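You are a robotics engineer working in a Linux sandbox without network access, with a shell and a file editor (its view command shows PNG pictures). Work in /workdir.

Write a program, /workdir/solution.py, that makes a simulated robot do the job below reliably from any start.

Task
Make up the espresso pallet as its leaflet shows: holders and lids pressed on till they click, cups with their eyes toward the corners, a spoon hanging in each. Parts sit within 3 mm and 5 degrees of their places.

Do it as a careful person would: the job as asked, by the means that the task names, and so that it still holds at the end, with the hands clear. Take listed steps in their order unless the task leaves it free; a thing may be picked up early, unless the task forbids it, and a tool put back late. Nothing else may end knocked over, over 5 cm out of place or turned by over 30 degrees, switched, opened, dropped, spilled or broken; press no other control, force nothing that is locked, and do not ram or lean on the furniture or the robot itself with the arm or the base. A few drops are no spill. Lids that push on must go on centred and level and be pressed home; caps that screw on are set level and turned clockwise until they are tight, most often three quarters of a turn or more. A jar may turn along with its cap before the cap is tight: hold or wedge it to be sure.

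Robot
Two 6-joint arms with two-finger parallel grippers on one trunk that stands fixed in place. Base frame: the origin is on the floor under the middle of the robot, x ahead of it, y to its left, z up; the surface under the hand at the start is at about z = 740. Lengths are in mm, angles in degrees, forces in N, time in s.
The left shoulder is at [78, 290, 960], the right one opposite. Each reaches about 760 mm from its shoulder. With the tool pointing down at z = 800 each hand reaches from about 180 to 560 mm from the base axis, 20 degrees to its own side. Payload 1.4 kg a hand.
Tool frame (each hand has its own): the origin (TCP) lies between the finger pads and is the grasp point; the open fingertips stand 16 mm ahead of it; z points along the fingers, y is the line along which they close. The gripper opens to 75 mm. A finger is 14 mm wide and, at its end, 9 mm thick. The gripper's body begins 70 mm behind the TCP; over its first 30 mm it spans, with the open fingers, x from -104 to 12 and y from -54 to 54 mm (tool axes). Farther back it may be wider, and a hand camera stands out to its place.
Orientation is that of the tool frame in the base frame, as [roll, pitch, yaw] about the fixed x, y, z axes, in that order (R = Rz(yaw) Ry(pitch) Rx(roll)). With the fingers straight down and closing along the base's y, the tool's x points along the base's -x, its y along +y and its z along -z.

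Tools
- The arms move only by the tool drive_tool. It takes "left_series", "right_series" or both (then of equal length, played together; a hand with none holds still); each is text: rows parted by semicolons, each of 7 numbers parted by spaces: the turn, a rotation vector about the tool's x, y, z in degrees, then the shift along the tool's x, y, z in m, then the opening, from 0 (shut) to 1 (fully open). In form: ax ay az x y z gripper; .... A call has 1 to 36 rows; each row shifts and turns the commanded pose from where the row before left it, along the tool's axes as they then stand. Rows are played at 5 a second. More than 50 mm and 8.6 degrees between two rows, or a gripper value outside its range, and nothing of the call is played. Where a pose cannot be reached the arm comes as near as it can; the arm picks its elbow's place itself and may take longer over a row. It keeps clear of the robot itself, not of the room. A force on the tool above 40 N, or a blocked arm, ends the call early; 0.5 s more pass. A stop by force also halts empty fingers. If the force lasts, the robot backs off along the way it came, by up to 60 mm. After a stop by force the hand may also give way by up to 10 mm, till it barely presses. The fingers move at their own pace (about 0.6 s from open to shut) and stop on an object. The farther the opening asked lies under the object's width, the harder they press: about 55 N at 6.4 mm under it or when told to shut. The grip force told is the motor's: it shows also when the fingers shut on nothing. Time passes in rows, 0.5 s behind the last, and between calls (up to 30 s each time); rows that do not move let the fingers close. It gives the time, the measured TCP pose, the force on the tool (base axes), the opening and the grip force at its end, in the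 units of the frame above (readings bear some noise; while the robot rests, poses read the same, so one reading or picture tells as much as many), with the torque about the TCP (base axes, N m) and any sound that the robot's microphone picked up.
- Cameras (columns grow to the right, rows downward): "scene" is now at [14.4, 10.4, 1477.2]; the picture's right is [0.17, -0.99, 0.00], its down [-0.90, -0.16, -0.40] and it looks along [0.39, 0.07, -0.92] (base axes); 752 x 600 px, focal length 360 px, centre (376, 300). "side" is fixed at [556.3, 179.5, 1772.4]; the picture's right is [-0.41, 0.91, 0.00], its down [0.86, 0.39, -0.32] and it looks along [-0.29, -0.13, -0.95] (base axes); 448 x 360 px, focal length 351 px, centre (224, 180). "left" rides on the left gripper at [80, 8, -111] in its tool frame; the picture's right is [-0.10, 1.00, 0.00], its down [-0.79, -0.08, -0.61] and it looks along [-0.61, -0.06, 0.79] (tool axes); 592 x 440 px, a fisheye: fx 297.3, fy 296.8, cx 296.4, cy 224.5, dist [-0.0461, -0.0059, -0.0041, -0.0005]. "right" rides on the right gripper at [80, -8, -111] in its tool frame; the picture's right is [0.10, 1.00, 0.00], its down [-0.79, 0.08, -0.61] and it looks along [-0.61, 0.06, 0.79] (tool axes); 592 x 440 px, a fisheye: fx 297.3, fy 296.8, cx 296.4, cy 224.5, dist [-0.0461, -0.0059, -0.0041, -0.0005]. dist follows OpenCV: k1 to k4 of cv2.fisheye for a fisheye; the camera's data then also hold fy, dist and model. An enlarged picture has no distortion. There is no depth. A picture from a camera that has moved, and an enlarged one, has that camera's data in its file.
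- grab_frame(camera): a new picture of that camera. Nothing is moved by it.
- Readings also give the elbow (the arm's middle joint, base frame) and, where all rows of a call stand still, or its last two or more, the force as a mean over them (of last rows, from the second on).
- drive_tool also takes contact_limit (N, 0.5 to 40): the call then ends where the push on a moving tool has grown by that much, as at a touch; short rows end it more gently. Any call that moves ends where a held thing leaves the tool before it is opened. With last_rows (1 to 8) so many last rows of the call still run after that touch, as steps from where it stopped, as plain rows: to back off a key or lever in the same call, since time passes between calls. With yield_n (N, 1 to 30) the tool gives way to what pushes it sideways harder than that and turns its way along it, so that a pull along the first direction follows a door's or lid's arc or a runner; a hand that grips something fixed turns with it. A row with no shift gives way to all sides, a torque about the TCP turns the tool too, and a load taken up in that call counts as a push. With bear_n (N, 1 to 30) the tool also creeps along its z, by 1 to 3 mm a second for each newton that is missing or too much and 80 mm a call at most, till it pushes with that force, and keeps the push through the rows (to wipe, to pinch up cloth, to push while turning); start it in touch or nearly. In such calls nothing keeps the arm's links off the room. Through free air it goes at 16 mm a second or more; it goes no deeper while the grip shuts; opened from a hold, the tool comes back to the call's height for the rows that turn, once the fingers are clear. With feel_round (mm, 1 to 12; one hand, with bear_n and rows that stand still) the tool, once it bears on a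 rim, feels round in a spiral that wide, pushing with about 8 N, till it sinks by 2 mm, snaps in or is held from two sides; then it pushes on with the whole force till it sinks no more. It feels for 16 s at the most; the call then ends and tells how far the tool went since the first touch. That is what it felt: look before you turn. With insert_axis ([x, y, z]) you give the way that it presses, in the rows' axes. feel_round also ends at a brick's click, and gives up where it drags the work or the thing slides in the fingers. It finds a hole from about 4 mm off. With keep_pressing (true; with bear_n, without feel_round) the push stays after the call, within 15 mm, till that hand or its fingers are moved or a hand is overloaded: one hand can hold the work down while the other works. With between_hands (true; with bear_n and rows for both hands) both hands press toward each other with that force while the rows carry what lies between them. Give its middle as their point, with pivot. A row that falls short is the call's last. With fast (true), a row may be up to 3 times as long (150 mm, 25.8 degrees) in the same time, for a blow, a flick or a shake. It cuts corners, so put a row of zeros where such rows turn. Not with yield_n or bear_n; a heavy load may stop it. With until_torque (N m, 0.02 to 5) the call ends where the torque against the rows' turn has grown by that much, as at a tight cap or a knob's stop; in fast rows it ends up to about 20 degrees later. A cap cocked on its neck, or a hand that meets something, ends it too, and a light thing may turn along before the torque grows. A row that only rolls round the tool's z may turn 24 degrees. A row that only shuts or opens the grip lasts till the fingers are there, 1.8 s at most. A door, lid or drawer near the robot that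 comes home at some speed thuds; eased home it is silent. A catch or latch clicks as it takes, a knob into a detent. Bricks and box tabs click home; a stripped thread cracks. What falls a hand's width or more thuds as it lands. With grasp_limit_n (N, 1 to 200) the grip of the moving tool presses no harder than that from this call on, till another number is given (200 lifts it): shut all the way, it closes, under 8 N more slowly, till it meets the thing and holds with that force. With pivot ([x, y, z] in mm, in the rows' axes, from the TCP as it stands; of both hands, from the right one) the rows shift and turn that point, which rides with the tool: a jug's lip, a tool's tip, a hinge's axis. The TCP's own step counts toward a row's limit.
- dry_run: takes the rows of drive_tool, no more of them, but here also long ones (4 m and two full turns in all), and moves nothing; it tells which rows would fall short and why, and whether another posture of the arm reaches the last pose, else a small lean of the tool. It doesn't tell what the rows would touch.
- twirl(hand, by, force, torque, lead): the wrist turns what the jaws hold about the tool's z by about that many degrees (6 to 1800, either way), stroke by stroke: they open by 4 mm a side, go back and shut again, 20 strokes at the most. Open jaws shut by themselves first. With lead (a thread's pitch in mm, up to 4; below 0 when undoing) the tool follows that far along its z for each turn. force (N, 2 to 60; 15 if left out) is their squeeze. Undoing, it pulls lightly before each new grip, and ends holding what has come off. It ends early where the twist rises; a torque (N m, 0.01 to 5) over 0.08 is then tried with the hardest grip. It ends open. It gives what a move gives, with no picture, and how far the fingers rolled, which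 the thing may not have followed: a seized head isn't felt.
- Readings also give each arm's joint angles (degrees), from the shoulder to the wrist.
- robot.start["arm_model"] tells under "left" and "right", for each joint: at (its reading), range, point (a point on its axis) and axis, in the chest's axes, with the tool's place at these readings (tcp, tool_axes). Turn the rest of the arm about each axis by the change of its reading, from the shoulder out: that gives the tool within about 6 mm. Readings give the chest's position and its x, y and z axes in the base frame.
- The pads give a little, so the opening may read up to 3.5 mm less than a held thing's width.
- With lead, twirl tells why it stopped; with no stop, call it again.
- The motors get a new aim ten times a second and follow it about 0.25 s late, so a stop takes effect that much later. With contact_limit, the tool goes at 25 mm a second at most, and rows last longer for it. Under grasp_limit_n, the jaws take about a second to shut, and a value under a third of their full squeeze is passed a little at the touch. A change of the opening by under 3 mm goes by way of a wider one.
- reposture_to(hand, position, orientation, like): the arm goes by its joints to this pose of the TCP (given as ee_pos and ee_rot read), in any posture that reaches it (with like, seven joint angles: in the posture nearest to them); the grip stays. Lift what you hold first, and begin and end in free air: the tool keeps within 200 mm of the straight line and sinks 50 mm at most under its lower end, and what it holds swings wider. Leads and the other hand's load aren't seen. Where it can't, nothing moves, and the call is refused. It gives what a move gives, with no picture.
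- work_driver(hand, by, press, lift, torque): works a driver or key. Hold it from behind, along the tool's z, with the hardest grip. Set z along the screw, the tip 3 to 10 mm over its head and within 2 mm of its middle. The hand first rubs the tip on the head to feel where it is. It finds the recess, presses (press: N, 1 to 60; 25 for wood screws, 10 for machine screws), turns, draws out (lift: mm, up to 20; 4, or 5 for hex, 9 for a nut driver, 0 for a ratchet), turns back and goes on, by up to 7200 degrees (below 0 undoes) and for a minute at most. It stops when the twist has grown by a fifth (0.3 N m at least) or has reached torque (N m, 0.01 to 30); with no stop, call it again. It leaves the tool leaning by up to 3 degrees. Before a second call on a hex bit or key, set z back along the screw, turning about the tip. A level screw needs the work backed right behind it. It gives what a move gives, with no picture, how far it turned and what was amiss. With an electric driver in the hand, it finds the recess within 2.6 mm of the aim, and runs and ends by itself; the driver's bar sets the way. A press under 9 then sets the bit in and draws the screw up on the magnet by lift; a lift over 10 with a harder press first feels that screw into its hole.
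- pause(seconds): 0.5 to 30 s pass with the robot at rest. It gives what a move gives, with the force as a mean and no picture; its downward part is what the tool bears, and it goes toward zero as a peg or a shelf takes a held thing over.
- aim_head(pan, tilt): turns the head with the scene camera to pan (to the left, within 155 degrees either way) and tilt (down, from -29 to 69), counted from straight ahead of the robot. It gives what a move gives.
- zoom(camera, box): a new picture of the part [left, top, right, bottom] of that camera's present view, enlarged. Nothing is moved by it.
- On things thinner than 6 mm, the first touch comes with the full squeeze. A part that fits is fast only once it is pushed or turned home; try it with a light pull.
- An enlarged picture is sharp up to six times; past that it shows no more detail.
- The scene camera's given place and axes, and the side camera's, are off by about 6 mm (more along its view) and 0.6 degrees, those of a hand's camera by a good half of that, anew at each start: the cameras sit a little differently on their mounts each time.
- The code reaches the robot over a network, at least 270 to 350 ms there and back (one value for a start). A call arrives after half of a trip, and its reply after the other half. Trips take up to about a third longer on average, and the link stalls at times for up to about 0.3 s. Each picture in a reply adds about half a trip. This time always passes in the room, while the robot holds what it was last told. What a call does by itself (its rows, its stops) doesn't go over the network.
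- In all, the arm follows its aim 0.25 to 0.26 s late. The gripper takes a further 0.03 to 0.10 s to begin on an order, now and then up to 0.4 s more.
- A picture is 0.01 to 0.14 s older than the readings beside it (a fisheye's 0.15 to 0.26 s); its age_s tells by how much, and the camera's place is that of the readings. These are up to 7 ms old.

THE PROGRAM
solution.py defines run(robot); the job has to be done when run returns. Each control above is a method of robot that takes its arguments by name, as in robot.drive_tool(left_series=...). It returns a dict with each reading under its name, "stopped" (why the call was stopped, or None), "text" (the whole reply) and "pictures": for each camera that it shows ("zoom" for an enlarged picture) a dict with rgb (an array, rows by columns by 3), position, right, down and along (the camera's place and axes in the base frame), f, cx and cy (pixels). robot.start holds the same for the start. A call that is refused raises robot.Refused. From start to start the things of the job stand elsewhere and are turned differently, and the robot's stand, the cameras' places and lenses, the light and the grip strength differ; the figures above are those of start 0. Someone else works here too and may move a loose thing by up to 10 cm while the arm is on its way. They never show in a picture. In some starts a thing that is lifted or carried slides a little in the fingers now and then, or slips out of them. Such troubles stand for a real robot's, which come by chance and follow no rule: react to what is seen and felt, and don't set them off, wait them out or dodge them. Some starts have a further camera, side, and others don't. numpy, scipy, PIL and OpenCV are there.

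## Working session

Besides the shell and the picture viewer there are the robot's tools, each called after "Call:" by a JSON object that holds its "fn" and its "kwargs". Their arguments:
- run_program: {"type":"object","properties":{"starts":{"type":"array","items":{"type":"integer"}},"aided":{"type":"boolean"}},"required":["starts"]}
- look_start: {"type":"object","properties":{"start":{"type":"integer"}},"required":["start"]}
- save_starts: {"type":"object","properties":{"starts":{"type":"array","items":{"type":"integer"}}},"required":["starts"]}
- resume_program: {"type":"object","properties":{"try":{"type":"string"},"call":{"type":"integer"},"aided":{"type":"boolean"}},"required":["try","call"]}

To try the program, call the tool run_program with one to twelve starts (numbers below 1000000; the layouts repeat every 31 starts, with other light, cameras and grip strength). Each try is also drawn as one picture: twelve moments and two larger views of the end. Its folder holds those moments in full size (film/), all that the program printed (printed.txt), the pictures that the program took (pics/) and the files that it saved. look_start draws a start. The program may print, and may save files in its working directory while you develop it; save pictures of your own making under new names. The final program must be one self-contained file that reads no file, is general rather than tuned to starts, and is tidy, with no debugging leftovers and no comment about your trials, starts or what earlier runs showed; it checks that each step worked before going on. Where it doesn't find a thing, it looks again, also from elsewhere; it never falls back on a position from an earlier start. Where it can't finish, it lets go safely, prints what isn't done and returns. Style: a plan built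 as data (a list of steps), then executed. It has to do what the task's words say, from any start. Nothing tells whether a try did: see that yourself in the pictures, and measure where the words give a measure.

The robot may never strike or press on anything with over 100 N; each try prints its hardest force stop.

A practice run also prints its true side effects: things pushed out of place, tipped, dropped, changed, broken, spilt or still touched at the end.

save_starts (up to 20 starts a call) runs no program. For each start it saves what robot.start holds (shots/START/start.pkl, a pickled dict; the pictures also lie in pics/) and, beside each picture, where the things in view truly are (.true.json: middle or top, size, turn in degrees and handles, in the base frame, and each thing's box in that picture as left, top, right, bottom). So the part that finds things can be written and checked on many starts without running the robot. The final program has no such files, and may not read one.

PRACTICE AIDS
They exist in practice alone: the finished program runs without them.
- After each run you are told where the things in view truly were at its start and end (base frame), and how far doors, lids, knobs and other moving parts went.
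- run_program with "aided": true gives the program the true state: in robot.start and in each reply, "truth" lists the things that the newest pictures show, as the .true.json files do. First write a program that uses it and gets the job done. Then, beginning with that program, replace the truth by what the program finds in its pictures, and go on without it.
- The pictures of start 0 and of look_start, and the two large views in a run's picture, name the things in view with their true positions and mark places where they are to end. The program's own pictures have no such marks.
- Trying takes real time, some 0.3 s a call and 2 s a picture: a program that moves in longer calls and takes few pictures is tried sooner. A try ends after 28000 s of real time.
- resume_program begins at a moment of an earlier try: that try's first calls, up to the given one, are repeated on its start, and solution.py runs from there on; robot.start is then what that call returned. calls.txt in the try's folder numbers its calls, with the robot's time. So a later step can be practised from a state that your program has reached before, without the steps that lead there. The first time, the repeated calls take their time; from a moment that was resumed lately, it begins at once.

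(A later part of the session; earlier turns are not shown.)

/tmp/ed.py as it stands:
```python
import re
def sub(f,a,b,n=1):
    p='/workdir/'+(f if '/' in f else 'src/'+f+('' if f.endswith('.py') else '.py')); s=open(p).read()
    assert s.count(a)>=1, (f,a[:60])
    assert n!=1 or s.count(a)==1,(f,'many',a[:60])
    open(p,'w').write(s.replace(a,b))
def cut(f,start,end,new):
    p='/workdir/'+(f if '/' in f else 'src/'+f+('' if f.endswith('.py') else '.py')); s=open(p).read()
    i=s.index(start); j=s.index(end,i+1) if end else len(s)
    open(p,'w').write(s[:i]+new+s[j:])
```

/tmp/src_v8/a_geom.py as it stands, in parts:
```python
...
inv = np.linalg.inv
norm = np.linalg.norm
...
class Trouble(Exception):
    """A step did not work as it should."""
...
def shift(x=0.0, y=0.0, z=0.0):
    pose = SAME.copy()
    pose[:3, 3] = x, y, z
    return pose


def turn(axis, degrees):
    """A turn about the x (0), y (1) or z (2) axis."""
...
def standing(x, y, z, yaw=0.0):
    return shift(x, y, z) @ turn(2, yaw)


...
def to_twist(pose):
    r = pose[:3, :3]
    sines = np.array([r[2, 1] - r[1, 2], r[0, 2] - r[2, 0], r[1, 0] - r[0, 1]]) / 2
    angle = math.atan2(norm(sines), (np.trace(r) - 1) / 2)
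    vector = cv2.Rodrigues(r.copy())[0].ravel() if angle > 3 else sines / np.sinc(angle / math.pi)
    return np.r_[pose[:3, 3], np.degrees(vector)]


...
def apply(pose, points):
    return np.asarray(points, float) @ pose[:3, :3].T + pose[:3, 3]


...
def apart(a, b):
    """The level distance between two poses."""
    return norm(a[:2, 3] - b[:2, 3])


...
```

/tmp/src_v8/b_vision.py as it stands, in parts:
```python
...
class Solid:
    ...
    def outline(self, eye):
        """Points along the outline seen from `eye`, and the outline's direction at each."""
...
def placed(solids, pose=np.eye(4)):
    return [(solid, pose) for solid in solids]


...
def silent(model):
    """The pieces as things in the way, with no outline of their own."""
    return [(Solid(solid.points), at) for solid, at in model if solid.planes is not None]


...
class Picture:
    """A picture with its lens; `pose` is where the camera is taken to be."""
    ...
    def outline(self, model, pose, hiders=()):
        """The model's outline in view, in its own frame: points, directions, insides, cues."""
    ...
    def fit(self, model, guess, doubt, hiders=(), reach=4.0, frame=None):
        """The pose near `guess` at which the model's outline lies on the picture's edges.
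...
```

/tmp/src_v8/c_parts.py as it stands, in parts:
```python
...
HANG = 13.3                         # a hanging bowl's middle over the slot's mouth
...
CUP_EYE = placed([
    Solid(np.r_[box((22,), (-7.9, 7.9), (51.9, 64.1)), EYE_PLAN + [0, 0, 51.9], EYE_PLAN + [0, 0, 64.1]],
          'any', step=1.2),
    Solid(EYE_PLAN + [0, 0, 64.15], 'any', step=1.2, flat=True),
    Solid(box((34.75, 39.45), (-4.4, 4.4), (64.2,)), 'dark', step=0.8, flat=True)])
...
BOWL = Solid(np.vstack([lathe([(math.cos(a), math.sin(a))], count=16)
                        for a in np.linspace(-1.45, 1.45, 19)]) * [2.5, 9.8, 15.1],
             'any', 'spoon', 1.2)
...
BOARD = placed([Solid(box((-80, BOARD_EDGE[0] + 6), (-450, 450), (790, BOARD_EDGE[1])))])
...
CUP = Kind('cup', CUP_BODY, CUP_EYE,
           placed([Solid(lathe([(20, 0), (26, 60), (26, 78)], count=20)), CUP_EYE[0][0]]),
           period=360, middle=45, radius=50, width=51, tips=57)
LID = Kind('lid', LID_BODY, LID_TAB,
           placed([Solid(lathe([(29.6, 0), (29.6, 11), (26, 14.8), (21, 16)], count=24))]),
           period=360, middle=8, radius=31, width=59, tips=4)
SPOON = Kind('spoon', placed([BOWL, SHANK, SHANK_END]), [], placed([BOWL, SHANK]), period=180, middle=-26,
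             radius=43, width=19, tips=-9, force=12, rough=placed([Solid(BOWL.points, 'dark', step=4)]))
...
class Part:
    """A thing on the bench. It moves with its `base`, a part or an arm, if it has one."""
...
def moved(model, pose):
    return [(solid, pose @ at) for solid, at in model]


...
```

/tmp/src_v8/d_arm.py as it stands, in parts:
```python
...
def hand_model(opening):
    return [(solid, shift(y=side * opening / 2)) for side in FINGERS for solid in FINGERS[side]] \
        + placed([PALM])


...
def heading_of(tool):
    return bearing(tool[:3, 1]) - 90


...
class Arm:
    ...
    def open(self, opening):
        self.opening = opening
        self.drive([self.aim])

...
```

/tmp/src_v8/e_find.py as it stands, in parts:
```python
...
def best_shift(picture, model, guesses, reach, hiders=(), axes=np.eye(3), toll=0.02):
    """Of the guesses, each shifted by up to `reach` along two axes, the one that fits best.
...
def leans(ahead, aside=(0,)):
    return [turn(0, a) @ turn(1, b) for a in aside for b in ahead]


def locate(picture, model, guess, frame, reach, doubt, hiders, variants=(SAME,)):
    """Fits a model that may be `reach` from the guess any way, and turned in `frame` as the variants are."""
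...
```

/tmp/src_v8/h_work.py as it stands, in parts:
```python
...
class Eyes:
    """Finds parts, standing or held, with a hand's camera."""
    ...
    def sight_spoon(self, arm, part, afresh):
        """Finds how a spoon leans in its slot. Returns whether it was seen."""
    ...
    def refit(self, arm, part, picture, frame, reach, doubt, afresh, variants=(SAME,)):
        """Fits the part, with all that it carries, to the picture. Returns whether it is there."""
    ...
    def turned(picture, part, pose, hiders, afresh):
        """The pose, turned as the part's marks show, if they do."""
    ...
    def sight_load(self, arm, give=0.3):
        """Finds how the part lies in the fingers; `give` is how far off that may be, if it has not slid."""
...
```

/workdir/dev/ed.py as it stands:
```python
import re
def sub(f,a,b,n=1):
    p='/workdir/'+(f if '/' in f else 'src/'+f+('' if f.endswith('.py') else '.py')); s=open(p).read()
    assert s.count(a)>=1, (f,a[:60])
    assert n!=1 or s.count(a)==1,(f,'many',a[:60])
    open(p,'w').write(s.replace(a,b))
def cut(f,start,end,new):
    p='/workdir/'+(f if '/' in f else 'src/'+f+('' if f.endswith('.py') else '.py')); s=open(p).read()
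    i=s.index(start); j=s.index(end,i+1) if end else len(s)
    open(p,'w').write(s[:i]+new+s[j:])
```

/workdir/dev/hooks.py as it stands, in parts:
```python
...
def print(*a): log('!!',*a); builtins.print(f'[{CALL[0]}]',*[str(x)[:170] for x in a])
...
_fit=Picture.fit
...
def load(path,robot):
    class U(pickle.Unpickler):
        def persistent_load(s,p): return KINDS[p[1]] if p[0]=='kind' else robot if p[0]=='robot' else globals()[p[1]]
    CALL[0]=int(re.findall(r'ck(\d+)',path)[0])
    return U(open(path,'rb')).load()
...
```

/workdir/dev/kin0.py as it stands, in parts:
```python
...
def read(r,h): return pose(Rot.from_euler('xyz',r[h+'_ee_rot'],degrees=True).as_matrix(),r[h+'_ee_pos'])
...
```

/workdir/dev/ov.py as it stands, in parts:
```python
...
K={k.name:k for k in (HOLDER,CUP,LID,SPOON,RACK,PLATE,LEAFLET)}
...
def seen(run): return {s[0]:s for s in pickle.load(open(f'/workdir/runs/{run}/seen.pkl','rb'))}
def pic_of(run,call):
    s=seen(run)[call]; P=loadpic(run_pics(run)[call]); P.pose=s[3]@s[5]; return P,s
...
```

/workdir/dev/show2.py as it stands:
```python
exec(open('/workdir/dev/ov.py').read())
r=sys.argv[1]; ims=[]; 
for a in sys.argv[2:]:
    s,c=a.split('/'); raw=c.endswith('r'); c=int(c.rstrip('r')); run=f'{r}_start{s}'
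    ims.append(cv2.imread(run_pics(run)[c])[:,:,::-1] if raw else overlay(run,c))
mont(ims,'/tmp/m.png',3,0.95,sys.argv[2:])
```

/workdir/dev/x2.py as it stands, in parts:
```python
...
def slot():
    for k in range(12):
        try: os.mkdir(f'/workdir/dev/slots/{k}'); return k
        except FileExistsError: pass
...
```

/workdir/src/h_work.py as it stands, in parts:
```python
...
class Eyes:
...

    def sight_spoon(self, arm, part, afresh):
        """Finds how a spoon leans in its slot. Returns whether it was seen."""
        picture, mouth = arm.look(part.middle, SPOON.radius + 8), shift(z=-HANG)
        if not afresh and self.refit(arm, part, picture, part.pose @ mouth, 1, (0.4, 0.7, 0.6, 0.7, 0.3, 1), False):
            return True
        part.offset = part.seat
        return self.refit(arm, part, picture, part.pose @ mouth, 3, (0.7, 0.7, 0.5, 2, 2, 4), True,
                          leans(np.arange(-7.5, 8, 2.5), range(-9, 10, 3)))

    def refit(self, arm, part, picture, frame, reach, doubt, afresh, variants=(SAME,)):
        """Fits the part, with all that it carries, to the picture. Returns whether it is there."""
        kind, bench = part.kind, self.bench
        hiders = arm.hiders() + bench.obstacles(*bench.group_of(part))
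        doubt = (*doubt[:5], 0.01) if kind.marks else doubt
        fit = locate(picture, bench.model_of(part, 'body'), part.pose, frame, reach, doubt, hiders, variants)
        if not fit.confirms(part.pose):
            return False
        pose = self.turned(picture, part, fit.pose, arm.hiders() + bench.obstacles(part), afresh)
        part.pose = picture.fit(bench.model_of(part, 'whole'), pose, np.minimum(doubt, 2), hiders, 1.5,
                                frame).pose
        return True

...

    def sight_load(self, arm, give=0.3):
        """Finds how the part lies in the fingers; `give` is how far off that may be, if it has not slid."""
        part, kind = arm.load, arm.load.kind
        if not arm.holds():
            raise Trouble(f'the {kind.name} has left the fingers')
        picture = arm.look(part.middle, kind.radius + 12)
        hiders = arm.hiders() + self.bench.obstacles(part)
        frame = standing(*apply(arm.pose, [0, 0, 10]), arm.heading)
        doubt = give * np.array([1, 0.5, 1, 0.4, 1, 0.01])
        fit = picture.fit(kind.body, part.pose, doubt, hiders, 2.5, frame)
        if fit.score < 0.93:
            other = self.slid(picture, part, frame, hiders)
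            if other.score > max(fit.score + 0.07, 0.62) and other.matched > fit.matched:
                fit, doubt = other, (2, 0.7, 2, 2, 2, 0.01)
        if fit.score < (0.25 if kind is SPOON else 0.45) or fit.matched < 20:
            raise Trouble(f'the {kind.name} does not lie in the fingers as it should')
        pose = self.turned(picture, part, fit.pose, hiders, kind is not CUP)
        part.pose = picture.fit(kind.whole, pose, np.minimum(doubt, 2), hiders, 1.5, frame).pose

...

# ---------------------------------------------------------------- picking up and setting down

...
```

```bash
cd /workdir; export OMP_NUM_THREADS=1 OPENBLAS_NUM_THREADS=1; cat > dev/t_held.py <<'E'
exec(open('/workdir/dev/ov.py').read())
def hid_of(s,pose):
    return moved(hand_model(s[4]),s[3])+[q for nm,p in s[8] if nm!='leaflet' and not(nm=='spoon' and norm(p[:3,3]-s[7][:3,3])<3) for q in moved(K[nm].bulk,p)]+BOARD
def slid2(picture,pose,frame,hiders,swings,rolls):
    starts=[]
    for angle,roll in itertools.product(swings,rolls):
        swung=frame@turn(1,angle)@turn(0,roll)@inv(frame)@pose
        st=best_shift(picture,SPOON.body,[swung],9,hiders,frame[:3,[0,2,1]].T,0.08)
        starts.append((st.score-abs(angle)/300-abs(roll)/300,angle,roll,st.pose))
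    fits=[(picture.fit(SPOON.body,p,(2,.7,2,2,3,.01),hiders,2.5,frame),a) for _,a,r,p in sorted(starts,key=lambda x:-x[0])[:4]]
    return max(fits,key=lambda it:it[0].score-abs(it[1])/300)[0]
if __name__=='__main__':
  for run in sys.argv[1:]:
    S=seen(run); last=None; prevsp=None
    for c in sorted(S):
        s=S[c]
        if s[2]=='spoon': prevsp=s; last=None
        if s[2]!='load spoon': continue
        first=last is None; last=c
        if not first: continue
        P,_=pic_of(run,c); H=hid_of(s,s[6]); frame=standing(*apply(s[3],[0,0,10]),heading_of(s[3]))
        f0=P.fit(SPOON.body,s[6],np.array([1,.5,1,.4,1,.01]),H,2.5,frame)
        t=time.time(); f=slid2(P,s[6],frame,H,range(-25,26,5),range(-15,16,3)); t=time.time()-t
        d=lambda p:to_twist(inv(frame)@p@inv(s[6])@frame)
        base='rack' if s[6][2,3]<915 else 'cup '
        print(run,c,base,f'p{math.degrees(-math.asin(s[3][2,0])):.0f} w{s[4]} f0 {f0.score:.2f}/{f0.matched} new {f.score:.2f}/{f.matched}',d(f.pose)[:5].round(1),'old',d(s[7])[:5].round(1),f'{t:.1f}s',flush=True)
E
(timeout 550 python3 dev/t_held.py 022_start67 022_start65 021_start38 021_start39 > /tmp/a.txt &  timeout 550 python3 dev/t_held.py 022_start41 022_start42 021_start40 021_start62 > /tmp/b.txt; wait); cat /tmp/a.txt /tmp/b.txt | sed 's/_start/ /; s/  */ /g'
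```

```text
022 67 549 rack p31 w18.0 f0 0.25/31 new 0.95/116 [-0.4 0.1 0.3 -2.8 0.1] old [ 1.5 0.2 -0.4 -2.8 1.2] 2.9s
022 67 613 rack p8 w18.1 f0 0.93/88 new 0.95/91 [-0.7 0.2 0.1 -0.7 -0.2] old [-0.5 0.1 -0.1 -0.5 -0.1] 2.8s
022 67 672 cup p8 w18.1 f0 0.24/23 new 0.95/88 [-0.6 -0.1 -0.5 -6.5 -2. ] old [ 0. -0. 0.1 -0. -0. ] 3.2s
022 67 852 rack p8 w18.3 f0 0.26/25 new 0.94/90 [-0.6 0.1 0.1 -4.2 -0.5] old [-1.2 -0.1 0.3 -3.9 -1. ] 2.9s
022 67 1052 rack p32 w18.2 f0 0.84/102 new 0.92/110 [-1.2 0.2 0.9 -1.4 -0.5] old [-1.4 0.2 1. -1.4 -0.5] 2.7s
022 67 1196 cup p7 w17.9 f0 0.45/43 new 0.96/93 [ 0.1 -0.1 -2.1 -8. 1.3] old [-0.6 0.2 -0.7 -0.1 -0.2] 3.1s
022 67 1270 cup p8 w17.9 f0 0.33/32 new 0.97/90 [-0.5 0.3 0.2 2.3 -1.9] old [-0.5 0.2 0.2 2.3 -1.8] 3.0s
022 67 1455 cup p16 w18.0 f0 0.97/103 new 0.97/102 [0.9 0.1 0.6 0.1 0.2] old [0.7 0.1 0.8 0.1 0.1] 3.2s
022 67 1633 cup p8 w18.1 f0 0.37/35 new 0.97/96 [ 1.8 -0.2 0.7 -8.1 1.1] old [ 0.5 -0.1 0.7 -0. 0.5] 2.9s
022 65 474 rack p15 w17.9 f0 0.26/27 new 0.61/64 [-1.6 0.1 1.7 -2. -2. ] old [ 0.1 0.1 0.2 -0.2 -0. ] 3.1s
022 65 535 cup p8 w18.2 f0 0.97/91 new 0.98/92 [-0. -0.3 0.1 0. 0.1] old [-0. -0.3 0.1 0. 0.1] 3.2s
022 65 595 rack p15 w17.9 f0 0.22/23 new 0.90/94 [-3.7 -0.1 3.1 -3.3 -2.2] old [ 0.1 0.1 0.2 -3.4 -0.2] 2.8s
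022 65 688 cup p-1 w18.0 f0 0.36/31 new 0.90/76 [-0.7 -0.2 -0.7 6.9 -1.4] old [ 5.4 -0.1 -0.1 0.3 -26.4] 2.8s
022 65 776 rack p32 w18.0 f0 0.93/114 new 0.94/116 [ 1.1 -0.3 0.9 0.2 0.3] old [ 0.5 -0.3 1.1 0.2 0. ] 2.8s
022 65 844 rack p24 w17.7 f0 0.35/39 new 0.90/102 [ 0.4 0.2 1. -2.5 -0.2] old [ 3.3 0.4 -0.5 -2.5 1.2] 3.1s
021 38 166 rack p23 w18.3 f0 0.24/27 new 0.72/78 [-0.9 0.2 1.6 4.9 -2.6] old [ 0.3 -0.2 0.6 0.1 0.2] 2.8s
021 38 258 rack p30 w17.9 f0 0.95/105 new 0.95/105 [-1.7 0.1 0.8 0.5 0.1] old [-0.3 0.3 0.1 0.4 0.7] 2.8s
021 39 158 rack p16 w17.9 f0 0.83/87 new 0.83/86 [-0.5 0.5 0.8 0.6 -0.5] old [ 0. 0.6 0.4 0.4 -0.3] 3.0s
022 41 502 rack p38 w17.9 f0 0.96/121 new 0.94/120 [ 1.8 0.3 0.7 -0.3 1.2] old [ 0.3 0.2 1. -0.2 0.3] 3.0s
022 41 559 cup p17 w17.8 f0 0.48/50 new 0.95/101 [ 2.3 -0.1 0.2 1.7 -0.5] old [ 2.3 -0.1 0.2 1.7 -0.5] 2.6s
022 41 622 rack p46 w18.5 f0 0.93/125 new 0.95/127 [-0.9 0.2 0.3 -0.3 -0.9] old [ 0.1 0.2 0.2 -0.3 0. ] 3.1s
022 41 680 cup p9 w17.9 f0 0.92/89 new 0.95/90 [-0.6 0.1 2.6 0.2 -1. ] old [ 1.2 -0. 1. 0.1 -0.3] 2.8s
022 41 741 rack p45 w17.9 f0 0.95/125 new 0.94/124 [0.1 0.4 0.8 1.1 0.2] old [0. 0.5 0.8 1. 0.1] 3.2s
022 41 802 cup p1 w17.9 f0 0.79/66 new 0.95/83 [ 2.9 0.1 -2.1 -0.1 0.1] old [ 2.9 0.1 -2.2 -0.1 0.1] 2.7s
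022 41 860 rack p49 w18.5 f0 0.26/35 new 0.93/126 [0.3 0.3 1.7 2.9 0.6] old [-0.2 -0.4 -0. -0.1 0.3] 3.0s
022 42 507 rack p31 w18.3 f0 0.20/25 new 0.96/117 [ 0.2 0.4 -0.1 3.4 0.6] old [ 0.9 0.4 -0.4 3.3 1. ] 2.8s
022 42 566 cup p17 w18.1 f0 0.94/96 new 0.95/99 [ 0. -0.3 -0.6 0.6 0.3] old [-0.3 -0.2 -0.3 0.5 0.1] 2.8s
022 42 628 rack p32 w17.8 f0 0.21/25 new 0.93/112 [ 1.8 0.4 -0.1 -2.6 0.6] old [ 3. 0.5 -0.5 -2.7 1.4] 3.1s
022 42 705 cup p9 w17.7 f0 0.95/86 new 0.96/87 [ 0.2 -0.1 0.1 0.1 -0.3] old [ 0.2 -0.1 0.1 0.1 -0.3] 2.8s
022 42 764 rack p32 w18.1 f0 0.56/69 new 0.91/112 [-0.4 0.4 -0.3 1.7 -0.5] old [-0.5 0.4 -0.3 1.7 -0.6] 3.0s
022 42 820 cup p0 w18.2 f0 0.58/47 new 0.95/77 [ 0.1 -0.1 -0.2 1.9 -0.8] old [ 0.2 -0.1 -0.3 1.9 -0.8] 2.6s
022 42 879 rack p32 w18.1 f0 0.26/31 new 0.96/115 [-0.5 0.4 0.1 2.2 -1.3] old [-0.3 0.4 0.1 2.1 -1.1] 3.1s
021 40 155 rack p8 w18.2 f0 0.20/19 new 0.77/70 [ 0. 0.3 0.1 3.6 -1. ] old [-2.8 0.3 2.2 3.4 1.6] 2.8s
021 62 195 rack p8 w18.3 f0 0.72/70 new 0.72/70 [-0.3 0.4 -0.3 0.8 1. ] old [-0.4 0.5 -0.2 0.5 0.9] 2.8s
```

```bash
cd /workdir; awk -F'[][]' '($2>=870 && $2<=910)' runs/019_start31/log.txt | grep -v 'refit plate' | cut -c1-190 | tail -24; echo; for r in runs/01[789]_* runs/02*; do echo $r $(grep -c 'choose ==== move\|==== .*->' $r/log.txt) $(grep SLID $r/log.txt | grep -v 'spoon' | awk '{print $1,$3}' | tr '\n' ' '); done
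```

```text
[872] lower [0.4 0.1 45.9 -0. 0.1 0. ] 
[874] refit cup True [237.4 -2.5 775. ] y-127.9 t0.2 d[-0. -0.1 0.1 0.1] 0.95/79 0.88/76 0.90/166
[875] sight_load spoon w16.7 t0.3 d[0. 0. -0. -0. 0. 0.] 0.96/65 0.96/65
[880] lower [0.5 -0.7 8.7 -0.1 -0.2 0. ] 
[882]  drive {'grasp_limit_n': 1} F [-1.5, -4.8, -1.2] z 867.2 w 18.6  
[884] bed [-1.5 0.1 -1.1 0.1 0.5 0.4] w 18.3 F 4.0
[884] seat spoon True n21 
[889] refit cup True [239.2 -2.9 775.8] y-127.0 t0.3 d[0.4 0.2 0. 1.2] 0.80/103 0.72/42 0.83/238
[890] refit spoon True [217.5 -31.4 853.6] y54.0 t3.6 d[0.3 1. 0.3 1. ] 0.57/63 0.68/65 0.91/93
[890] survey >>>> spoon [1. 0.3 0.3 -3.3 1.4 1. ] az48 fast False truth [([212.0, -30.0, 824.0], -125.0, 6)] [-82.0] 0.91/93
[890] #### checkpoint 16 the spoon at corner 1
[890] choose ==== move right spoon [483.8 -114.4] h0 p24 -> [336.4 122.9 850.1] H-0 base cup drop -2 cost 6.0 t1551.3 cpu293 
[894] refit rack True [482.4 -134.7 739.5] y-11.9 t0.5 d[2.3 -1.7 -0.5 -0.6] 0.80/296 0.80/295 0.80/295
[895] refit spoon True [485.8 -115.6 814.7] y-11.9 t0.7 d[-0.1 -0. -0. -0. ] 0.87/80 0.85/78
[897] refit rack True [481.6 -133.9 739. ] y-11.8 t0.4 d[-0.8 0.8 -0.5 0.1] 0.83/303 0.83/303 0.83/303
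[898] refit spoon True [485. -114.9 814.2] y-11.7 t0.7 d[-0.1 0. -0. 0.1] 0.79/71 0.80/72
[901] refit rack True [480.5 -132.1 738.9] y-11.6 t0.8 d[-1.1 1.8 -0. 0.2] 0.85/355 0.85/356
[902] refit spoon True [483.2 -113. 814. ] y-11.4 t1.0 d[-0.1 -0.1 -0.1 0.1] 0.91/88 0.93/90
[904] settle n2 miss [-0.8 0.5 -1.3 -0.2 0.3 0.1] 
[905]  drive {'grasp_limit_n': 200} F [2.2, 1.1, 0.2] z 833.5 w 16.8  
[907] stays rack True 0.84/223
[907] sight_load spoon EXC w0.0 t1.1 d[0. 0. 0. -0. 0. -0.] 
[907] !! Trouble with the spoon at corner 1: the spoon has left the fingers.

runs/017_start0 7 [217] cup [221] cup [224] cup [231] cup [270] cup [273] cup [276] cup [285] cup [288] cup [294] cup [330] cup [333] cup [341] cup
runs/017_start1 20 [136] holder
runs/017_start4 18
runs/017_start5 9
runs/018_start0 0
runs/018_start1 0
runs/018_start3 0
runs/018_start9 0
runs/019_start11 14 [543] lid
runs/019_start2 30 [378] lid [415] lid
runs/019_start31 28 [425] holder [484] cup
runs/019_start36 18 [296] cup [578] lid [708] lid
runs/020_start37 14
runs/020_start63 26 [101] holder [237] lid [241] lid [245] lid [259] lid
runs/020_start64 20
runs/020_start70 20
runs/021_start38 5
runs/021_start39 4
runs/021_start40 4
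runs/021_start62 4 [106] cup
runs/022_start41 36 [206] cup [303] cup [329] lid [422] lid [464] lid
runs/022_start42 38
runs/022_start65 33
runs/022_start67 46
```

```bash
cd /workdir; export OMP_NUM_THREADS=1 OPENBLAS_NUM_THREADS=1; cat > dev/t_ph.py <<'E'
exec(open('/workdir/dev/ov.py').read())
def phantom(run,c,p):
    if run=='022_start65': return c>733 and norm(p[:2,3]-[375,170])<20
    if run=='022_start67': return (749<c<1200 or 1235<c<1260) and norm(p[:2,3]-[345,-10])<22
    return False
T=(.05,.05,.05,.05,.05,.05)
for run in sys.argv[1:]:
    S=seen(run)
    for c in sorted(S):
        s=S[c]
        if s[2]!='spoon' or s[7][2,3]<840 or s[4]<20: continue
        if norm(s[3][:3,3]-s[7][:3,3])<60: continue
        P,_=pic_of(run,c)
        H=moved(hand_model(s[4]),s[3])+[q for nm,p in s[8] if nm!='leaflet' and not(nm=='spoon' and norm(p[:3,3]-s[7][:3,3])<3) for q in moved(K[nm].bulk,p)]+BOARD
        f=P.fit(SPOON.body,s[7],T,H,1.5); b=P.fit(SPOON.body[:1],s[7],T,H,1.5); k=P.fit(SPOON.body[1:],s[7],T,H,1.5)
        cup=min((p for nm,p in s[8] if nm=='cup'),key=lambda p:apart(p,s[7]))
        lid=[q for nm,p in s[8] if nm=='lid' and apart(p,cup)<10 for q in moved(LID.bulk,p)]
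        e=P.fit(silent(CUP.body)+CUP_EYE[1:],cup,(.5,.5,.5,.05,.05,.5),moved(hand_model(s[4]),s[3])+lid,1.5)
        print(run[4:],c,'PH' if phantom(run,c,s[7]) else '  ',f'all {f.score:.2f}/{f.matched} bowl {b.score:.2f}/{b.matched} shank {k.score:.2f}/{k.matched} eye {e.score:.2f}/{e.matched}',flush=True)
E
(timeout 550 python3 dev/t_ph.py 022_start67 022_start41 > /tmp/a.txt &  timeout 550 python3 dev/t_ph.py 022_start65 022_start42 > /tmp/b.txt; wait); cat /tmp/a.txt /tmp/b.txt > /tmp/c.txt; grep PH /tmp/c.txt; echo; grep -v PH /tmp/c.txt | sort -k4,4 | head -24; grep -vc PH /tmp/c.txt; echo;  grep -v PH /tmp/c.txt | sort -k10,10 | tail -8
```

```text
start67 758 PH all 0.51/43 bowl 0.37/15 shank 0.65/28 eye 0.98/59
start67 770 PH all 0.17/16 bowl 0.29/12 shank 0.07/4 eye 0.98/58
start67 782 PH all 0.54/38 bowl 0.31/11 shank 0.77/27 eye 0.98/59
start67 802 PH all 0.19/18 bowl 0.17/7 shank 0.17/9 eye 0.95/57
start67 814 PH all 0.12/11 bowl 0.17/7 shank 0.08/4 eye 0.98/58
start67 827 PH all 0.16/15 bowl 0.15/6 shank 0.17/9 eye 0.95/56
start67 904 PH all 0.17/16 bowl 0.10/4 shank 0.24/13 eye 0.87/52
start67 908 PH all 0.22/22 bowl 0.34/15 shank 0.13/7 eye 0.78/47
start67 912 PH all 0.51/46 bowl 0.47/17 shank 0.56/30 eye 0.98/59
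start67 1163 PH all 0.12/11 bowl 0.15/6 shank 0.08/4 eye 1.00/60
start67 1167 PH all 0.19/19 bowl 0.30/13 shank 0.09/5 eye 0.86/51
start67 1171 PH all 0.12/9 bowl 0.16/6 shank 0.08/3 eye 0.94/58
start67 1239 PH all 0.16/14 bowl 0.17/7 shank 0.14/7 eye 0.74/45
start67 1243 PH all 0.33/32 bowl 0.30/13 shank 0.38/20 eye 0.88/53
start67 1247 PH all 0.27/20 bowl 0.38/14 shank 0.18/7 eye 0.87/55
start65 998 PH all 0.51/54 bowl 0.33/14 shank 0.64/41 eye 0.85/50
start65 1002 PH all 0.47/19 bowl 0.41/15 shank 0.00/0 eye 1.00/65
start65 1015 PH all 0.59/64 bowl 0.38/18 shank 0.75/46 eye 0.82/50
start65 1034 PH all 0.58/63 bowl 0.36/17 shank 0.79/48 eye 0.87/52
start65 1054 PH all 0.60/62 bowl 0.31/14 shank 0.83/48 eye 0.83/49
start65 1146 PH all 0.57/43 bowl 0.41/17 shank 0.79/27 eye 0.92/54
start65 1162 PH all 0.77/49 bowl 0.64/21 shank 0.90/28 eye 1.00/65
start65 1175 PH all 0.57/58 bowl 0.36/16 shank 0.69/40 eye 0.92/54

start65 748    all 0.20/19 bowl 0.24/10 shank 0.18/10 eye 0.92/54
start65 753    all 0.26/26 bowl 0.30/13 shank 0.21/12 eye 0.86/51
start67 1381    all 0.60/59 bowl 0.68/28 shank 0.53/31 eye 0.69/34
start67 1510    all 0.62/79 bowl 0.78/38 shank 0.53/42 eye 0.69/31
start41 1181    all 0.67/58 bowl 0.88/36 shank 0.48/22 eye 0.40/25
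start67 1386    all 0.68/21 bowl 0.68/21 shank 0.00/0 eye 0.00/0
start67 1516    all 0.68/82 bowl 0.44/21 shank 0.82/62 eye 0.59/29
start42 1406    all 0.69/24 bowl 0.69/24 shank 0.00/0 eye 0.64/9
start67 1442    all 0.70/63 bowl 0.62/25 shank 0.76/38 eye 0.38/23
start42 1248    all 0.70/64 bowl 0.78/31 shank 0.63/33 eye 0.54/32
start41 843    all 0.76/76 bowl 0.95/41 shank 0.61/35 eye 0.63/37
start67 938    all 0.77/100 bowl 0.65/32 shank 0.83/69 eye 0.76/32
start42 1226    all 0.77/72 bowl 0.86/36 shank 0.73/37 eye 0.50/31
start67 1568    all 0.77/87 bowl 0.68/30 shank 0.84/58 eye 0.63/33
start42 1401    all 0.78/86 bowl 0.56/25 shank 0.92/60 eye 0.73/40
start42 1384    all 0.80/28 bowl 0.80/28 shank 0.00/0 eye 0.64/9
start41 543    all 0.80/74 bowl 0.95/38 shank 0.68/36 eye 0.52/31
start42 1379    all 0.80/88 bowl 0.67/30 shank 0.89/58 eye 0.74/40
start67 595    all 0.81/87 bowl 0.81/34 shank 0.80/53 eye 0.78/38
start41 788    all 0.82/75 bowl 0.75/30 shank 0.88/45 eye 0.28/16
start67 986    all 0.83/109 bowl 0.68/32 shank 0.94/79 eye 0.91/40
start42 689    all 0.83/73 bowl 0.77/30 shank 0.90/44 eye 0.54/32
start67 1182    all 0.84/83 bowl 0.88/38 shank 0.79/44 eye 0.62/37
start42 860    all 0.84/85 bowl 0.93/40 shank 0.79/46 eye 0.64/38
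67

start67 938    all 0.77/100 bowl 0.65/32 shank 0.83/69 eye 0.76/32
start42 934    all 0.96/108 bowl 1.00/46 shank 0.93/62 eye 0.76/41
start67 595    all 0.81/87 bowl 0.81/34 shank 0.80/53 eye 0.78/38
start42 610    all 0.94/107 bowl 0.98/44 shank 0.91/63 eye 0.82/45
start42 1065    all 0.93/104 bowl 0.98/44 shank 0.88/59 eye 0.85/47
start65 753    all 0.26/26 bowl 0.30/13 shank 0.21/12 eye 0.86/51
start67 986    all 0.83/109 bowl 0.68/32 shank 0.94/79 eye 0.91/40
start65 748    all 0.20/19 bowl 0.24/10 shank 0.18/10 eye 0.92/54
```

```bash
cd /workdir; export OMP_NUM_THREADS=1; awk -F'[][]' '($2>=810 && $2<=822)' runs/022_start65/log.txt | cut -c1-260;  awk -F'[][]' '($2>=913 && $2<=916)||($2>=1313 && $2<=1377)' runs/022_start67/log.txt | grep -v 'refit lid' | cut -c1-170; python3 dev/show2.py 022 67/916 67/1317 67/1335 67/1354 67/1377 67/1376
```

```text
[810] strays 1.6 0.93/56
[812] lower [1. -0.7 35.7 -0.1 -0.2 -0.4] 
[813] strays 1.4 0.93/54
[814] seat spoon True n27 
[817]  drive  F [1.1, 0.7, -1.3] z 914.8 w 25.2  ["left hand out of reach, approached as far as the arm can: row 10 (row 10: the arm would meet the robot's body; short by 3.0 mm and"]
[817] survey >>>> spoon EXC [0. 0. -0. -0. 0. -0.] az-4 fast False truth [([247.0, 183.0, 858.0], 135.0, 0)] [-90.0] 
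[817] inspect >>>> FAULT the spoon at corner 3 EXC 
[817] !! Trouble with the spoon at corner 3: the left arm was stopped: out of reach.
[915] refit plate True [441.1 -9.5 768. ] y-44.0 t0.5 d[-2.5 -4.5 1. 0.8] 0.58/309 0.58/305 0.46/390
[916] refit cup True [500.7 -8.5 772.7] y-2.0 t0.6 d[-0.5 1.1 0.1 -0.9] 0.94/133 0.82/45 0.92/274
[916] survey >>>> cup [-1.2 -0. -0.7 0.7 0.5 -3. ] az-85 fast False truth [([509.0, -5.0, 811.0], -1.0, 0)] [-135.0] 0.92/274
[916] inspect >>>> FAULT the cup at corner 1 is turned by 3.0 degrees 
[916] choose ==== shove right lid [501.4 -9.4] h30 p24 -> [502.6 -9.3 838.7] H33 base None drop 0 cost 3.3 t1667.7 cpu310 
[1316] refit plate True [442.1 -10.2 765.5] y-44.0 t1.2 d[-0.5 -6.9 -1.5 0.3] 0.60/367 0.59/360 0.54/516
[1317] refit cup True [502.9 -7.9 772.5] y6.3 t0.4 d[0.5 2.5 0.8 1.2] 0.89/125 0.87/62 0.90/270
[1317] survey >>>> cup [0.1 1.2 1.8 0.8 0.2 5.3] az72 fast False truth [([510.0, -3.0, 811.0], 6.0, 0)] [-135.0] 0.90/270
[1317] inspect >>>> FAULT the cup at corner 1 is turned by 5.3 degrees 
[1317] choose ==== shove left lid [503.3 -9. ] h-30 p24 -> [503.1 -10.2 841.3] H-27 base None drop 0 cost 3.5 t2361.9 cpu436 
[1319] refit plate True [442.8 -10.4 766.4] y-45.2 t1.5 d[0.8 -0.1 -0.6 -1.2] 0.71/328 0.71/330 0.66/499
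[1320] refit cup True [503.2 -9.4 774.3] y5.1 t0.8 d[-0.3 -0.1 -0.3 -0. ] 0.95/125 0.00/0 0.92/183
[1323] refit plate True [442.6 -10.5 766.8] y-45.4 t1.6 d[-0.3 -0.1 0.3 -0.2] 0.74/314 0.69/476
[1324] refit cup True [502.7 -9.7 774.4] y4.9 t0.7 d[-0.3 -0. -0.1 -0. ] 0.94/120 0.00/0 0.92/172
[1328]  drive {'grasp_limit_n': 200.0} F [-2.3, 0.5, 0.0] z 865.5 w 57.7  
[1332] shove -5.3 fast True 
[1334] refit plate True [441.1 -10.5 765.8] y-45.0 t0.4 d[-1.5 -0.1 -1.2 0.4] 0.54/287 0.55/290 0.55/486
[1335] refit cup True [502.5 -9.3 772.6] y3.4 t0.6 d[1.3 1.3 0.5 3.5] 0.75/108 0.66/44 0.77/226
[1335] survey >>>> cup [0.6 1.2 1.9 -0.2 0.1 3.5] az69 fast False truth [([510.0, -6.0, 811.0], 0.0, 0)] [-135.0] 0.77/226
[1335] inspect >>>> FAULT the cup at corner 1 is turned by 3.5 degrees 
[1335] choose ==== shove left lid [502.7 -9.4] h-45 p31 -> [502.1 -10.6 841.2] H-44 base None drop 0 cost 3.5 t2397.7 cpu441 
[1337] refit plate True [443.9 -13.1 764.5] y-45.9 t1.5 d[2.8 -2.5 -2.5 -0.8] 0.43/214 0.44/217 0.39/298
[1338] refit cup True [504.7 -12.7 773.1] y2.6 t1.5 d[-0.5 0.1 0.2 -0. ] 0.77/100 0.00/0 0.67/147
[1343] refit plate True [443.1 -13.4 765.2] y-45.7 t1.8 d[-0.8 -0.3 0.7 0.1] 0.51/245 0.46/336
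[1344] refit cup True [503.3 -12.8 773.8] y2.8 t1.6 d[-0.5 -0.1 -0. 0. ] 0.80/99 0.00/0 0.86/174
[1347]  drive {'grasp_limit_n': 200.0} F [-0.9, 1.0, 0.2] z 864.8 w 57.9  
[1351] shove -3.5 fast True 
[1353] refit plate True [443. -4.6 767.7] y-45.0 t0.3 d[-0.1 8.7 0.7 0.7] 0.50/265 0.52/274 0.51/431
[1354] refit cup True [503.7 -8.8 773.4] y-1.5 t0.7 d[1. -4.1 -1.8 -1.5] 0.86/120 0.92/46 0.90/266
[1354] survey >>>> cup [-0.1 -4.1 0.4 -0.6 0.1 -1.5] az86 fast False truth [([511.0, -6.0, 811.0], -3.0, 0)] [-135.0] 0.90/266
[1354] inspect >>>> FAULT the cup at corner 1 is aside by 3.7 mm 
[1354] choose ==== shove right lid [504.1 -8.4] h45 p31 -> [504.2 -4.3 839.6] H43 base None drop 0 cost 3.5 t2432.4 cpu447 
[1357] refit plate True [443. -5. 767.7] y-45.1 t1.6 d[-0. -0.3 0.7 -0. ] 0.63/298 0.65/307 0.56/413
[1358] refit cup True [503.8 -8.7 774.7] y-1.6 t1.5 d[0.2 0.5 -0.1 -0. ] 0.74/95 0.00/0 0.73/153
[1362] refit plate True [442. -3.5 767.5] y-45.0 t1.6 d[-1. 1.5 -0.2 0.1] 0.70/310 0.67/459
[1363] refit cup True [502.9 -6.7 774.4] y-1.5 t1.4 d[0.1 0.4 -0. 0. ] 0.89/103 0.00/0 0.82/145
[1367] settle n2 miss [-0.4 -0.1 1.4 -0. -0.2 -0.1] 
[1368]  drive {'grasp_limit_n': 200.0} F [3.7, 1.6, 2.0] z 860.1 w 57.7  
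[1371] settle n2 miss [0.3 -1. 0. 0. -0.2 -0.1] 
[1374] shove 1.5 fast True 
[1376] refit plate True [441.4 -8.5 767.5] y-45.1 t0.5 d[-0.6 -5.1 0.5 -0.1] 0.59/308 0.59/311 0.62/503
[1377] refit cup True [503.7 -7.6 773.7] y-6.5 t0.9 d[1.1 0.1 0.5 -6.4] 0.84/109 0.70/46 0.74/211
[1377] survey >>>> cup [1.5 1. 0.7 0.4 -0.3 -6.4] az-81 fast False truth [([512.0, -4.0, 811.0], -2.0, 0)] [-135.0] 0.74/211
[1377] inspect >>>> FAULT the cup at corner 1 is turned by 6.4 degrees 
[1377] #### checkpoint 27 the spoon at corner 1
```

View /tmp/m.png

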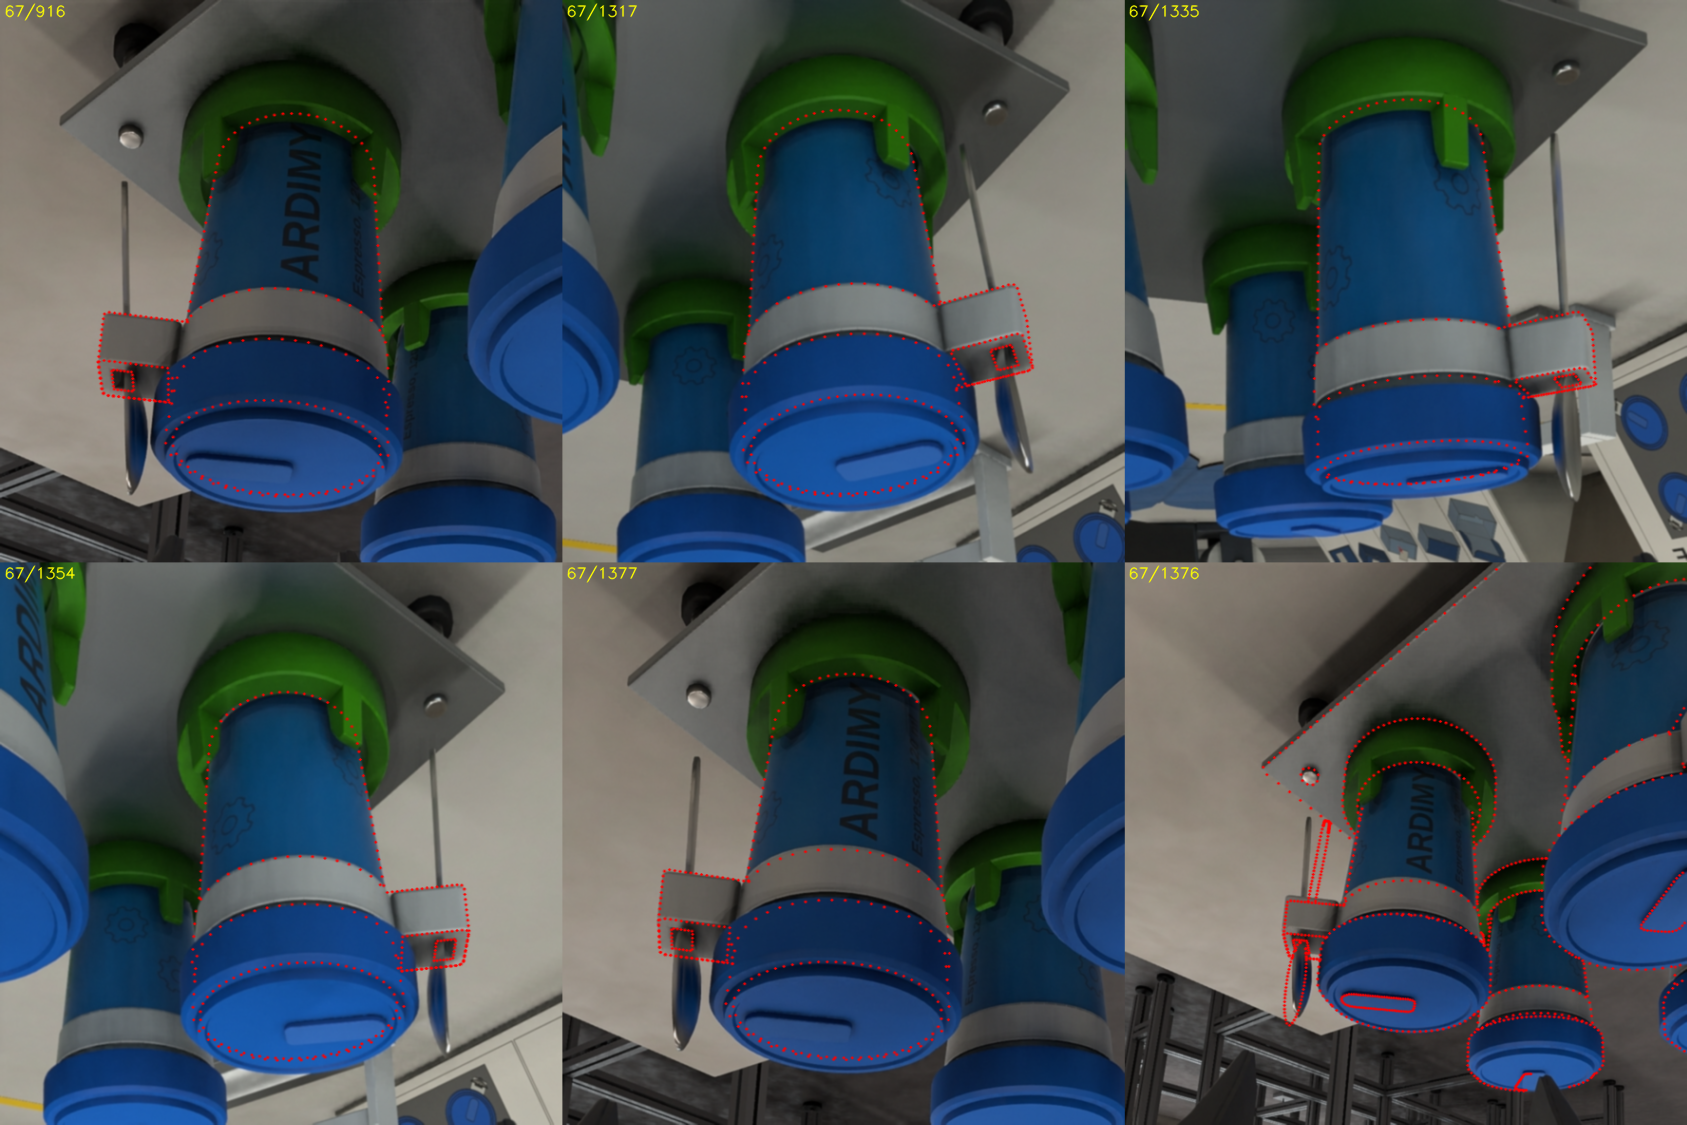

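```bash
cd /workdir; cat > /tmp/e1.py <<'E'
exec(open('/workdir/dev/ed.py').read())
cut('h_work','    def sight_spoon(','    def refit(','''    def sight_spoon(self, arm, part, afresh):
        """Finds how a spoon leans in its slot. Returns whether it was seen."""
        picture, mouth, before = arm.look(part.middle, SPOON.radius + 8), shift(z=-HANG), part.offset
        hiders = arm.hiders() + self.bench.obstacles(part)
        if len(picture.outline(SPOON.body, part.pose, hiders)[0]) < 45:
            return not afresh
        if not afresh and self.refit(arm, part, picture, part.pose @ mouth, 1, (0.4, 0.7, 0.6, 0.7, 0.3, 1), False):
            return True
        part.offset = part.seat
        if self.refit(arm, part, picture, part.pose @ mouth, 3, (0.7, 0.7, 0.5, 2, 2, 4), True,
                      leans(np.arange(-7.5, 8, 2.5), range(-9, 10, 3))) \\
                and picture.fit(placed([BOWL]), part.pose, [0.1] * 6, hiders, 1.5).score > 0.52:
            return True
        part.offset = before
        return False

''')
cut('h_work','    def sight_load(','# ---------------------------------------------------------------- picking','''    def sight_load(self, arm, give=0.3, lifted=True):
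        """Finds how the part lies in the fingers; `give` is how far off that may be, if it has not slid."""
        part, kind = arm.load, arm.load.kind
        if not arm.holds():
            raise Trouble(f'the {kind.name} has left the fingers')
        picture = arm.look(part.middle, kind.radius + 12)
        hiders = arm.hiders() + self.bench.obstacles(part)
        frame = standing(*apply(arm.pose, [0, 0, 10]), arm.heading)
        doubt = give * np.array([1, 0.5, 1, 0.4, 1, 0.01])
        fit = picture.fit(kind.body, part.pose, doubt, hiders, 2.5, frame)
        for search in [self.rolled] * (kind is SPOON) + [self.slid] * lifted:
            other = search(picture, kind, fit.pose, frame, hiders) if fit.score < 0.93 else fit
            if other.score > max(fit.score + 0.07, 0.62) and other.matched > max(fit.matched, 30):
                fit, doubt = other, (1, 0.5, 1, 2, 2, 0.01)
        if fit.score > 0.45 and fit.matched > 20:
            pose = self.turned(picture, part, fit.pose, hiders, kind is not CUP)
            part.pose = picture.fit(kind.whole, pose, np.minimum(doubt, 2), hiders, 1.5, frame).pose
        elif lifted:
            raise Trouble(f'the {kind.name} does not lie in the fingers as it should')

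    @staticmethod
    def rolled(picture, kind, pose, frame, hiders):
        """The best fit of a spoon that the closing fingers have rolled over toward one of them."""
        return locate(picture, kind.body, pose, frame, 1, (1, 0.5, 1, 1.5, 1, 0.01), hiders,
                      leans((0,), range(-14, 15, 2)))

    @staticmethod
    def slid(picture, kind, pose, frame, hiders):
        """The best fit of a held part that has slid along the pads and swung between them."""
        starts = []
        for angle in range(-25, 26, 5):
            swung = frame @ turn(1, angle) @ inv(frame) @ pose
            start = best_shift(picture, kind.body, [swung], 9, hiders, frame[:3, [0, 2, 1]].T, 0.08)
            starts.append((start.score - abs(angle) / 300, angle, start.pose))
        fits = [(picture.fit(kind.body, start, (2, 0.7, 2, 2, 3, 0.01), hiders, 2.5, frame), angle)
                for _, angle, start in sorted(starts, reverse=True)[:4]]
        return max(fits, key=lambda item: item[0].score - abs(item[1]) / 300)[0]


''')
E
python3 /tmp/e1.py; cat > dev/t_held2.py <<'E'
exec(open('/workdir/dev/ov.py').read())
class FA:
    def holds(s): return True
    def look(s,*a): return s.P
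    def hiders(s): return moved(hand_model(s.width),s.pose)
    @property
    def heading(s): return heading_of(s.pose)
class FB:
    def obstacles(s,*a): return s.H
FITS=[]; _fit=Picture.fit
def _f(s,*a,**k):
    f=_fit(s,*a,**k); FITS.append(f); return f
Picture.fit=_f
kind=K[sys.argv[1]]
for run in sys.argv[2:]:
    S=seen(run); part=None; line=''
    for c in sorted(S):
        s=S[c]
        if s[2]==kind.name and part is not None: part=None; print(line,flush=True); line=''
        if s[2]!='load '+kind.name: continue
        arm=FA(); arm.P=pic_of(run,c)[0]; arm.pose=s[3]; arm.width=s[4]; b=FB()
        b.H=[q for nm,p in s[8] if nm!='leaflet' and not(nm==kind.name and norm(p[:3,3]-s[7][:3,3])<3) for q in moved(K[nm].bulk,p)]+BOARD
        first=part is None
        if first: part=Part(kind,inv(s[3])@s[6],arm); o0=part.offset; line=f'{run[4:]} {c}:'
        part.base=arm; arm.load=part; before=part.offset
        try: Eyes(b).sight_load(arm,1 if first else .3); e=''
        except Trouble: e='EXC'
        d=to_twist(inv(before)@part.offset)
        line+=f' {FITS[-1].score:.2f}{e}'+(f'{d[:5].round(1)}' if norm(d[:3])>1 or norm(d[3:])>1 else '')
    print(line)
E
export OMP_NUM_THREADS=1 OPENBLAS_NUM_THREADS=1; (timeout 550 python3 dev/t_held2.py spoon 022_start67 022_start65 021_start38 021_start39 > /tmp/a.txt &  timeout 550 python3 dev/t_held2.py spoon 022_start41 022_start42 021_start40 021_start62 > /tmp/b.txt; wait); cat /tmp/a.txt /tmp/b.txt | sed 's/start//; s/  */ /g' | cut -c1-260
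```

```text
67 549: 0.95[-0.3 0.2 0.3 -2.8 0.1] 0.95 0.93 0.93
67 613: 0.93 0.94 0.94 0.82
67 672: 0.94[-0.4 0. -0.8 -6.5 -1.9] 0.95 0.94 0.94[-1.1 -0.1 0.6 0.2 3.6] 0.95 0.92 0.93[-0.8 -0. 1.4 0.2 2.4]
67 852: 0.93[-0.4 0.2 -0.1 -4.3 -0.4] 0.92 0.91 0.91
67 1052: 0.92[-0.4 0.3 0.6 -1.4 0.1] 0.95 0.92 0.94 0.94
67 1196: 0.95[ 1.3 0.1 -0.8 7.8 -0.8] 0.84 0.95
67 1270: 0.95[ 0.1 0.2 -0.2 2.3 -1.5] 0.97 0.96
67 1455: 0.97[0.7 0.1 0.8 0.1 0.1] 0.95 0.96 0.95
67 1633: 0.95[ 1.1 0. 1.4 -8. 0.8] 0.94 0.91 0.97[-3.6 -0.3 3.3 0.2 2.5] 0.95 0.93[-0.5 -0. 0.4 0.1 2.2]
65 474: 0.54EXC 0.96[ 0.1 0.4 0.2 -2.2 0.1] 0.94
65 535: 0.97 0.97 0.97
65 595: 0.87[ 0.1 0.3 0.3 -3.4 -0.2] 0.95 0.95 0.94 0.91 0.93[-0.1 -0. 0. 0.3 3.1] 0.90 0.95
65 688: 0.91[-0.2 -0.5 -1.4 7. -1.2] 0.94 0.82[-0.4 1. -0.5 -3. -0.1] 0.80 0.81 0.96[ 1.2 -0.6 -0.3 0.2 16.2] 0.91 0.88[ 2. -0.3 -0.1 1.8 17. ] 0.93[-0.8 0.3 0.6 1. 11.5]
65 776: 0.93[ 0.5 -0.3 1.1 0.2 0. ] 0.98 0.96
65 844: 0.90[ 0.4 0.3 1. -2.4 -0.3] 0.96 0.94 0.95 0.96

38 166: 0.66[ 0.4 0.3 0.7 4.6 -0.3] 0.97 0.95 0.95 0.97[ 1. 0.1 -0.5 -1.4 17. ] 0.92 0.92 0.91 0.93
38 258: 0.95 0.98 0.97 0.97 0.96

39 158: 0.83 0.93 0.90

41 502: 0.94[ 0.3 0.2 1. -0.2 0.3] 0.97 0.97
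41 559: 0.97[-1.2 0. 1. -1.6 0.9] 0.97 0.96 0.95 0.96
41 622: 0.92 0.96 0.88
41 680: 0.92[-1.2 0. 1. -0.1 0.3] 0.97 0.89 0.85
41 741: 0.94[0.1 0.4 0.8 1. 0.1] 0.95 0.91 0.96
41 802: 0.95 0.90 0.95
41 860: 0.92[-0.2 0.3 1.7 2.9 0.1] 0.96 0.94

42 507: 0.96[ 0.1 0.3 -0.1 3.3 0.5] 0.97 0.94
42 566: 0.93 0.94 0.97
42 628: 0.90[ 0.2 0.5 0.6 -2.7 -0.3] 0.96 0.98 0.87[-3.2 -0.2 1.1 0.4 3.6] 0.92
42 705: 0.96 0.96 0.90
42 764: 0.90[-0.3 0.4 -0.4 1.6 -0.4] 0.97 0.92
42 820: 0.95[-0.1 0.1 -0.2 -1.8 0.8] 0.94 0.90
42 879: 0.93[ 0.2 0.4 -0.1 2.1 -0.8] 0.98 0.94 0.97 0.92

40 155: 0.73[ 0.1 0.3 0. 3.5 -0.7] 0.95 0.94

62 195: 0.75[-0.4 0.5 -0.2 0.5 0.9] 0.95[ 0.1 -0. -0.2 0.2 -1.5] 0.91 0.94 0.93 0.85[-0.3 -0.1 0.4 0.2 1.5] 0.94 0.90 0.91 0.91 0.90 0.91 0.89 0.93 0.91 0.86 0.86
```

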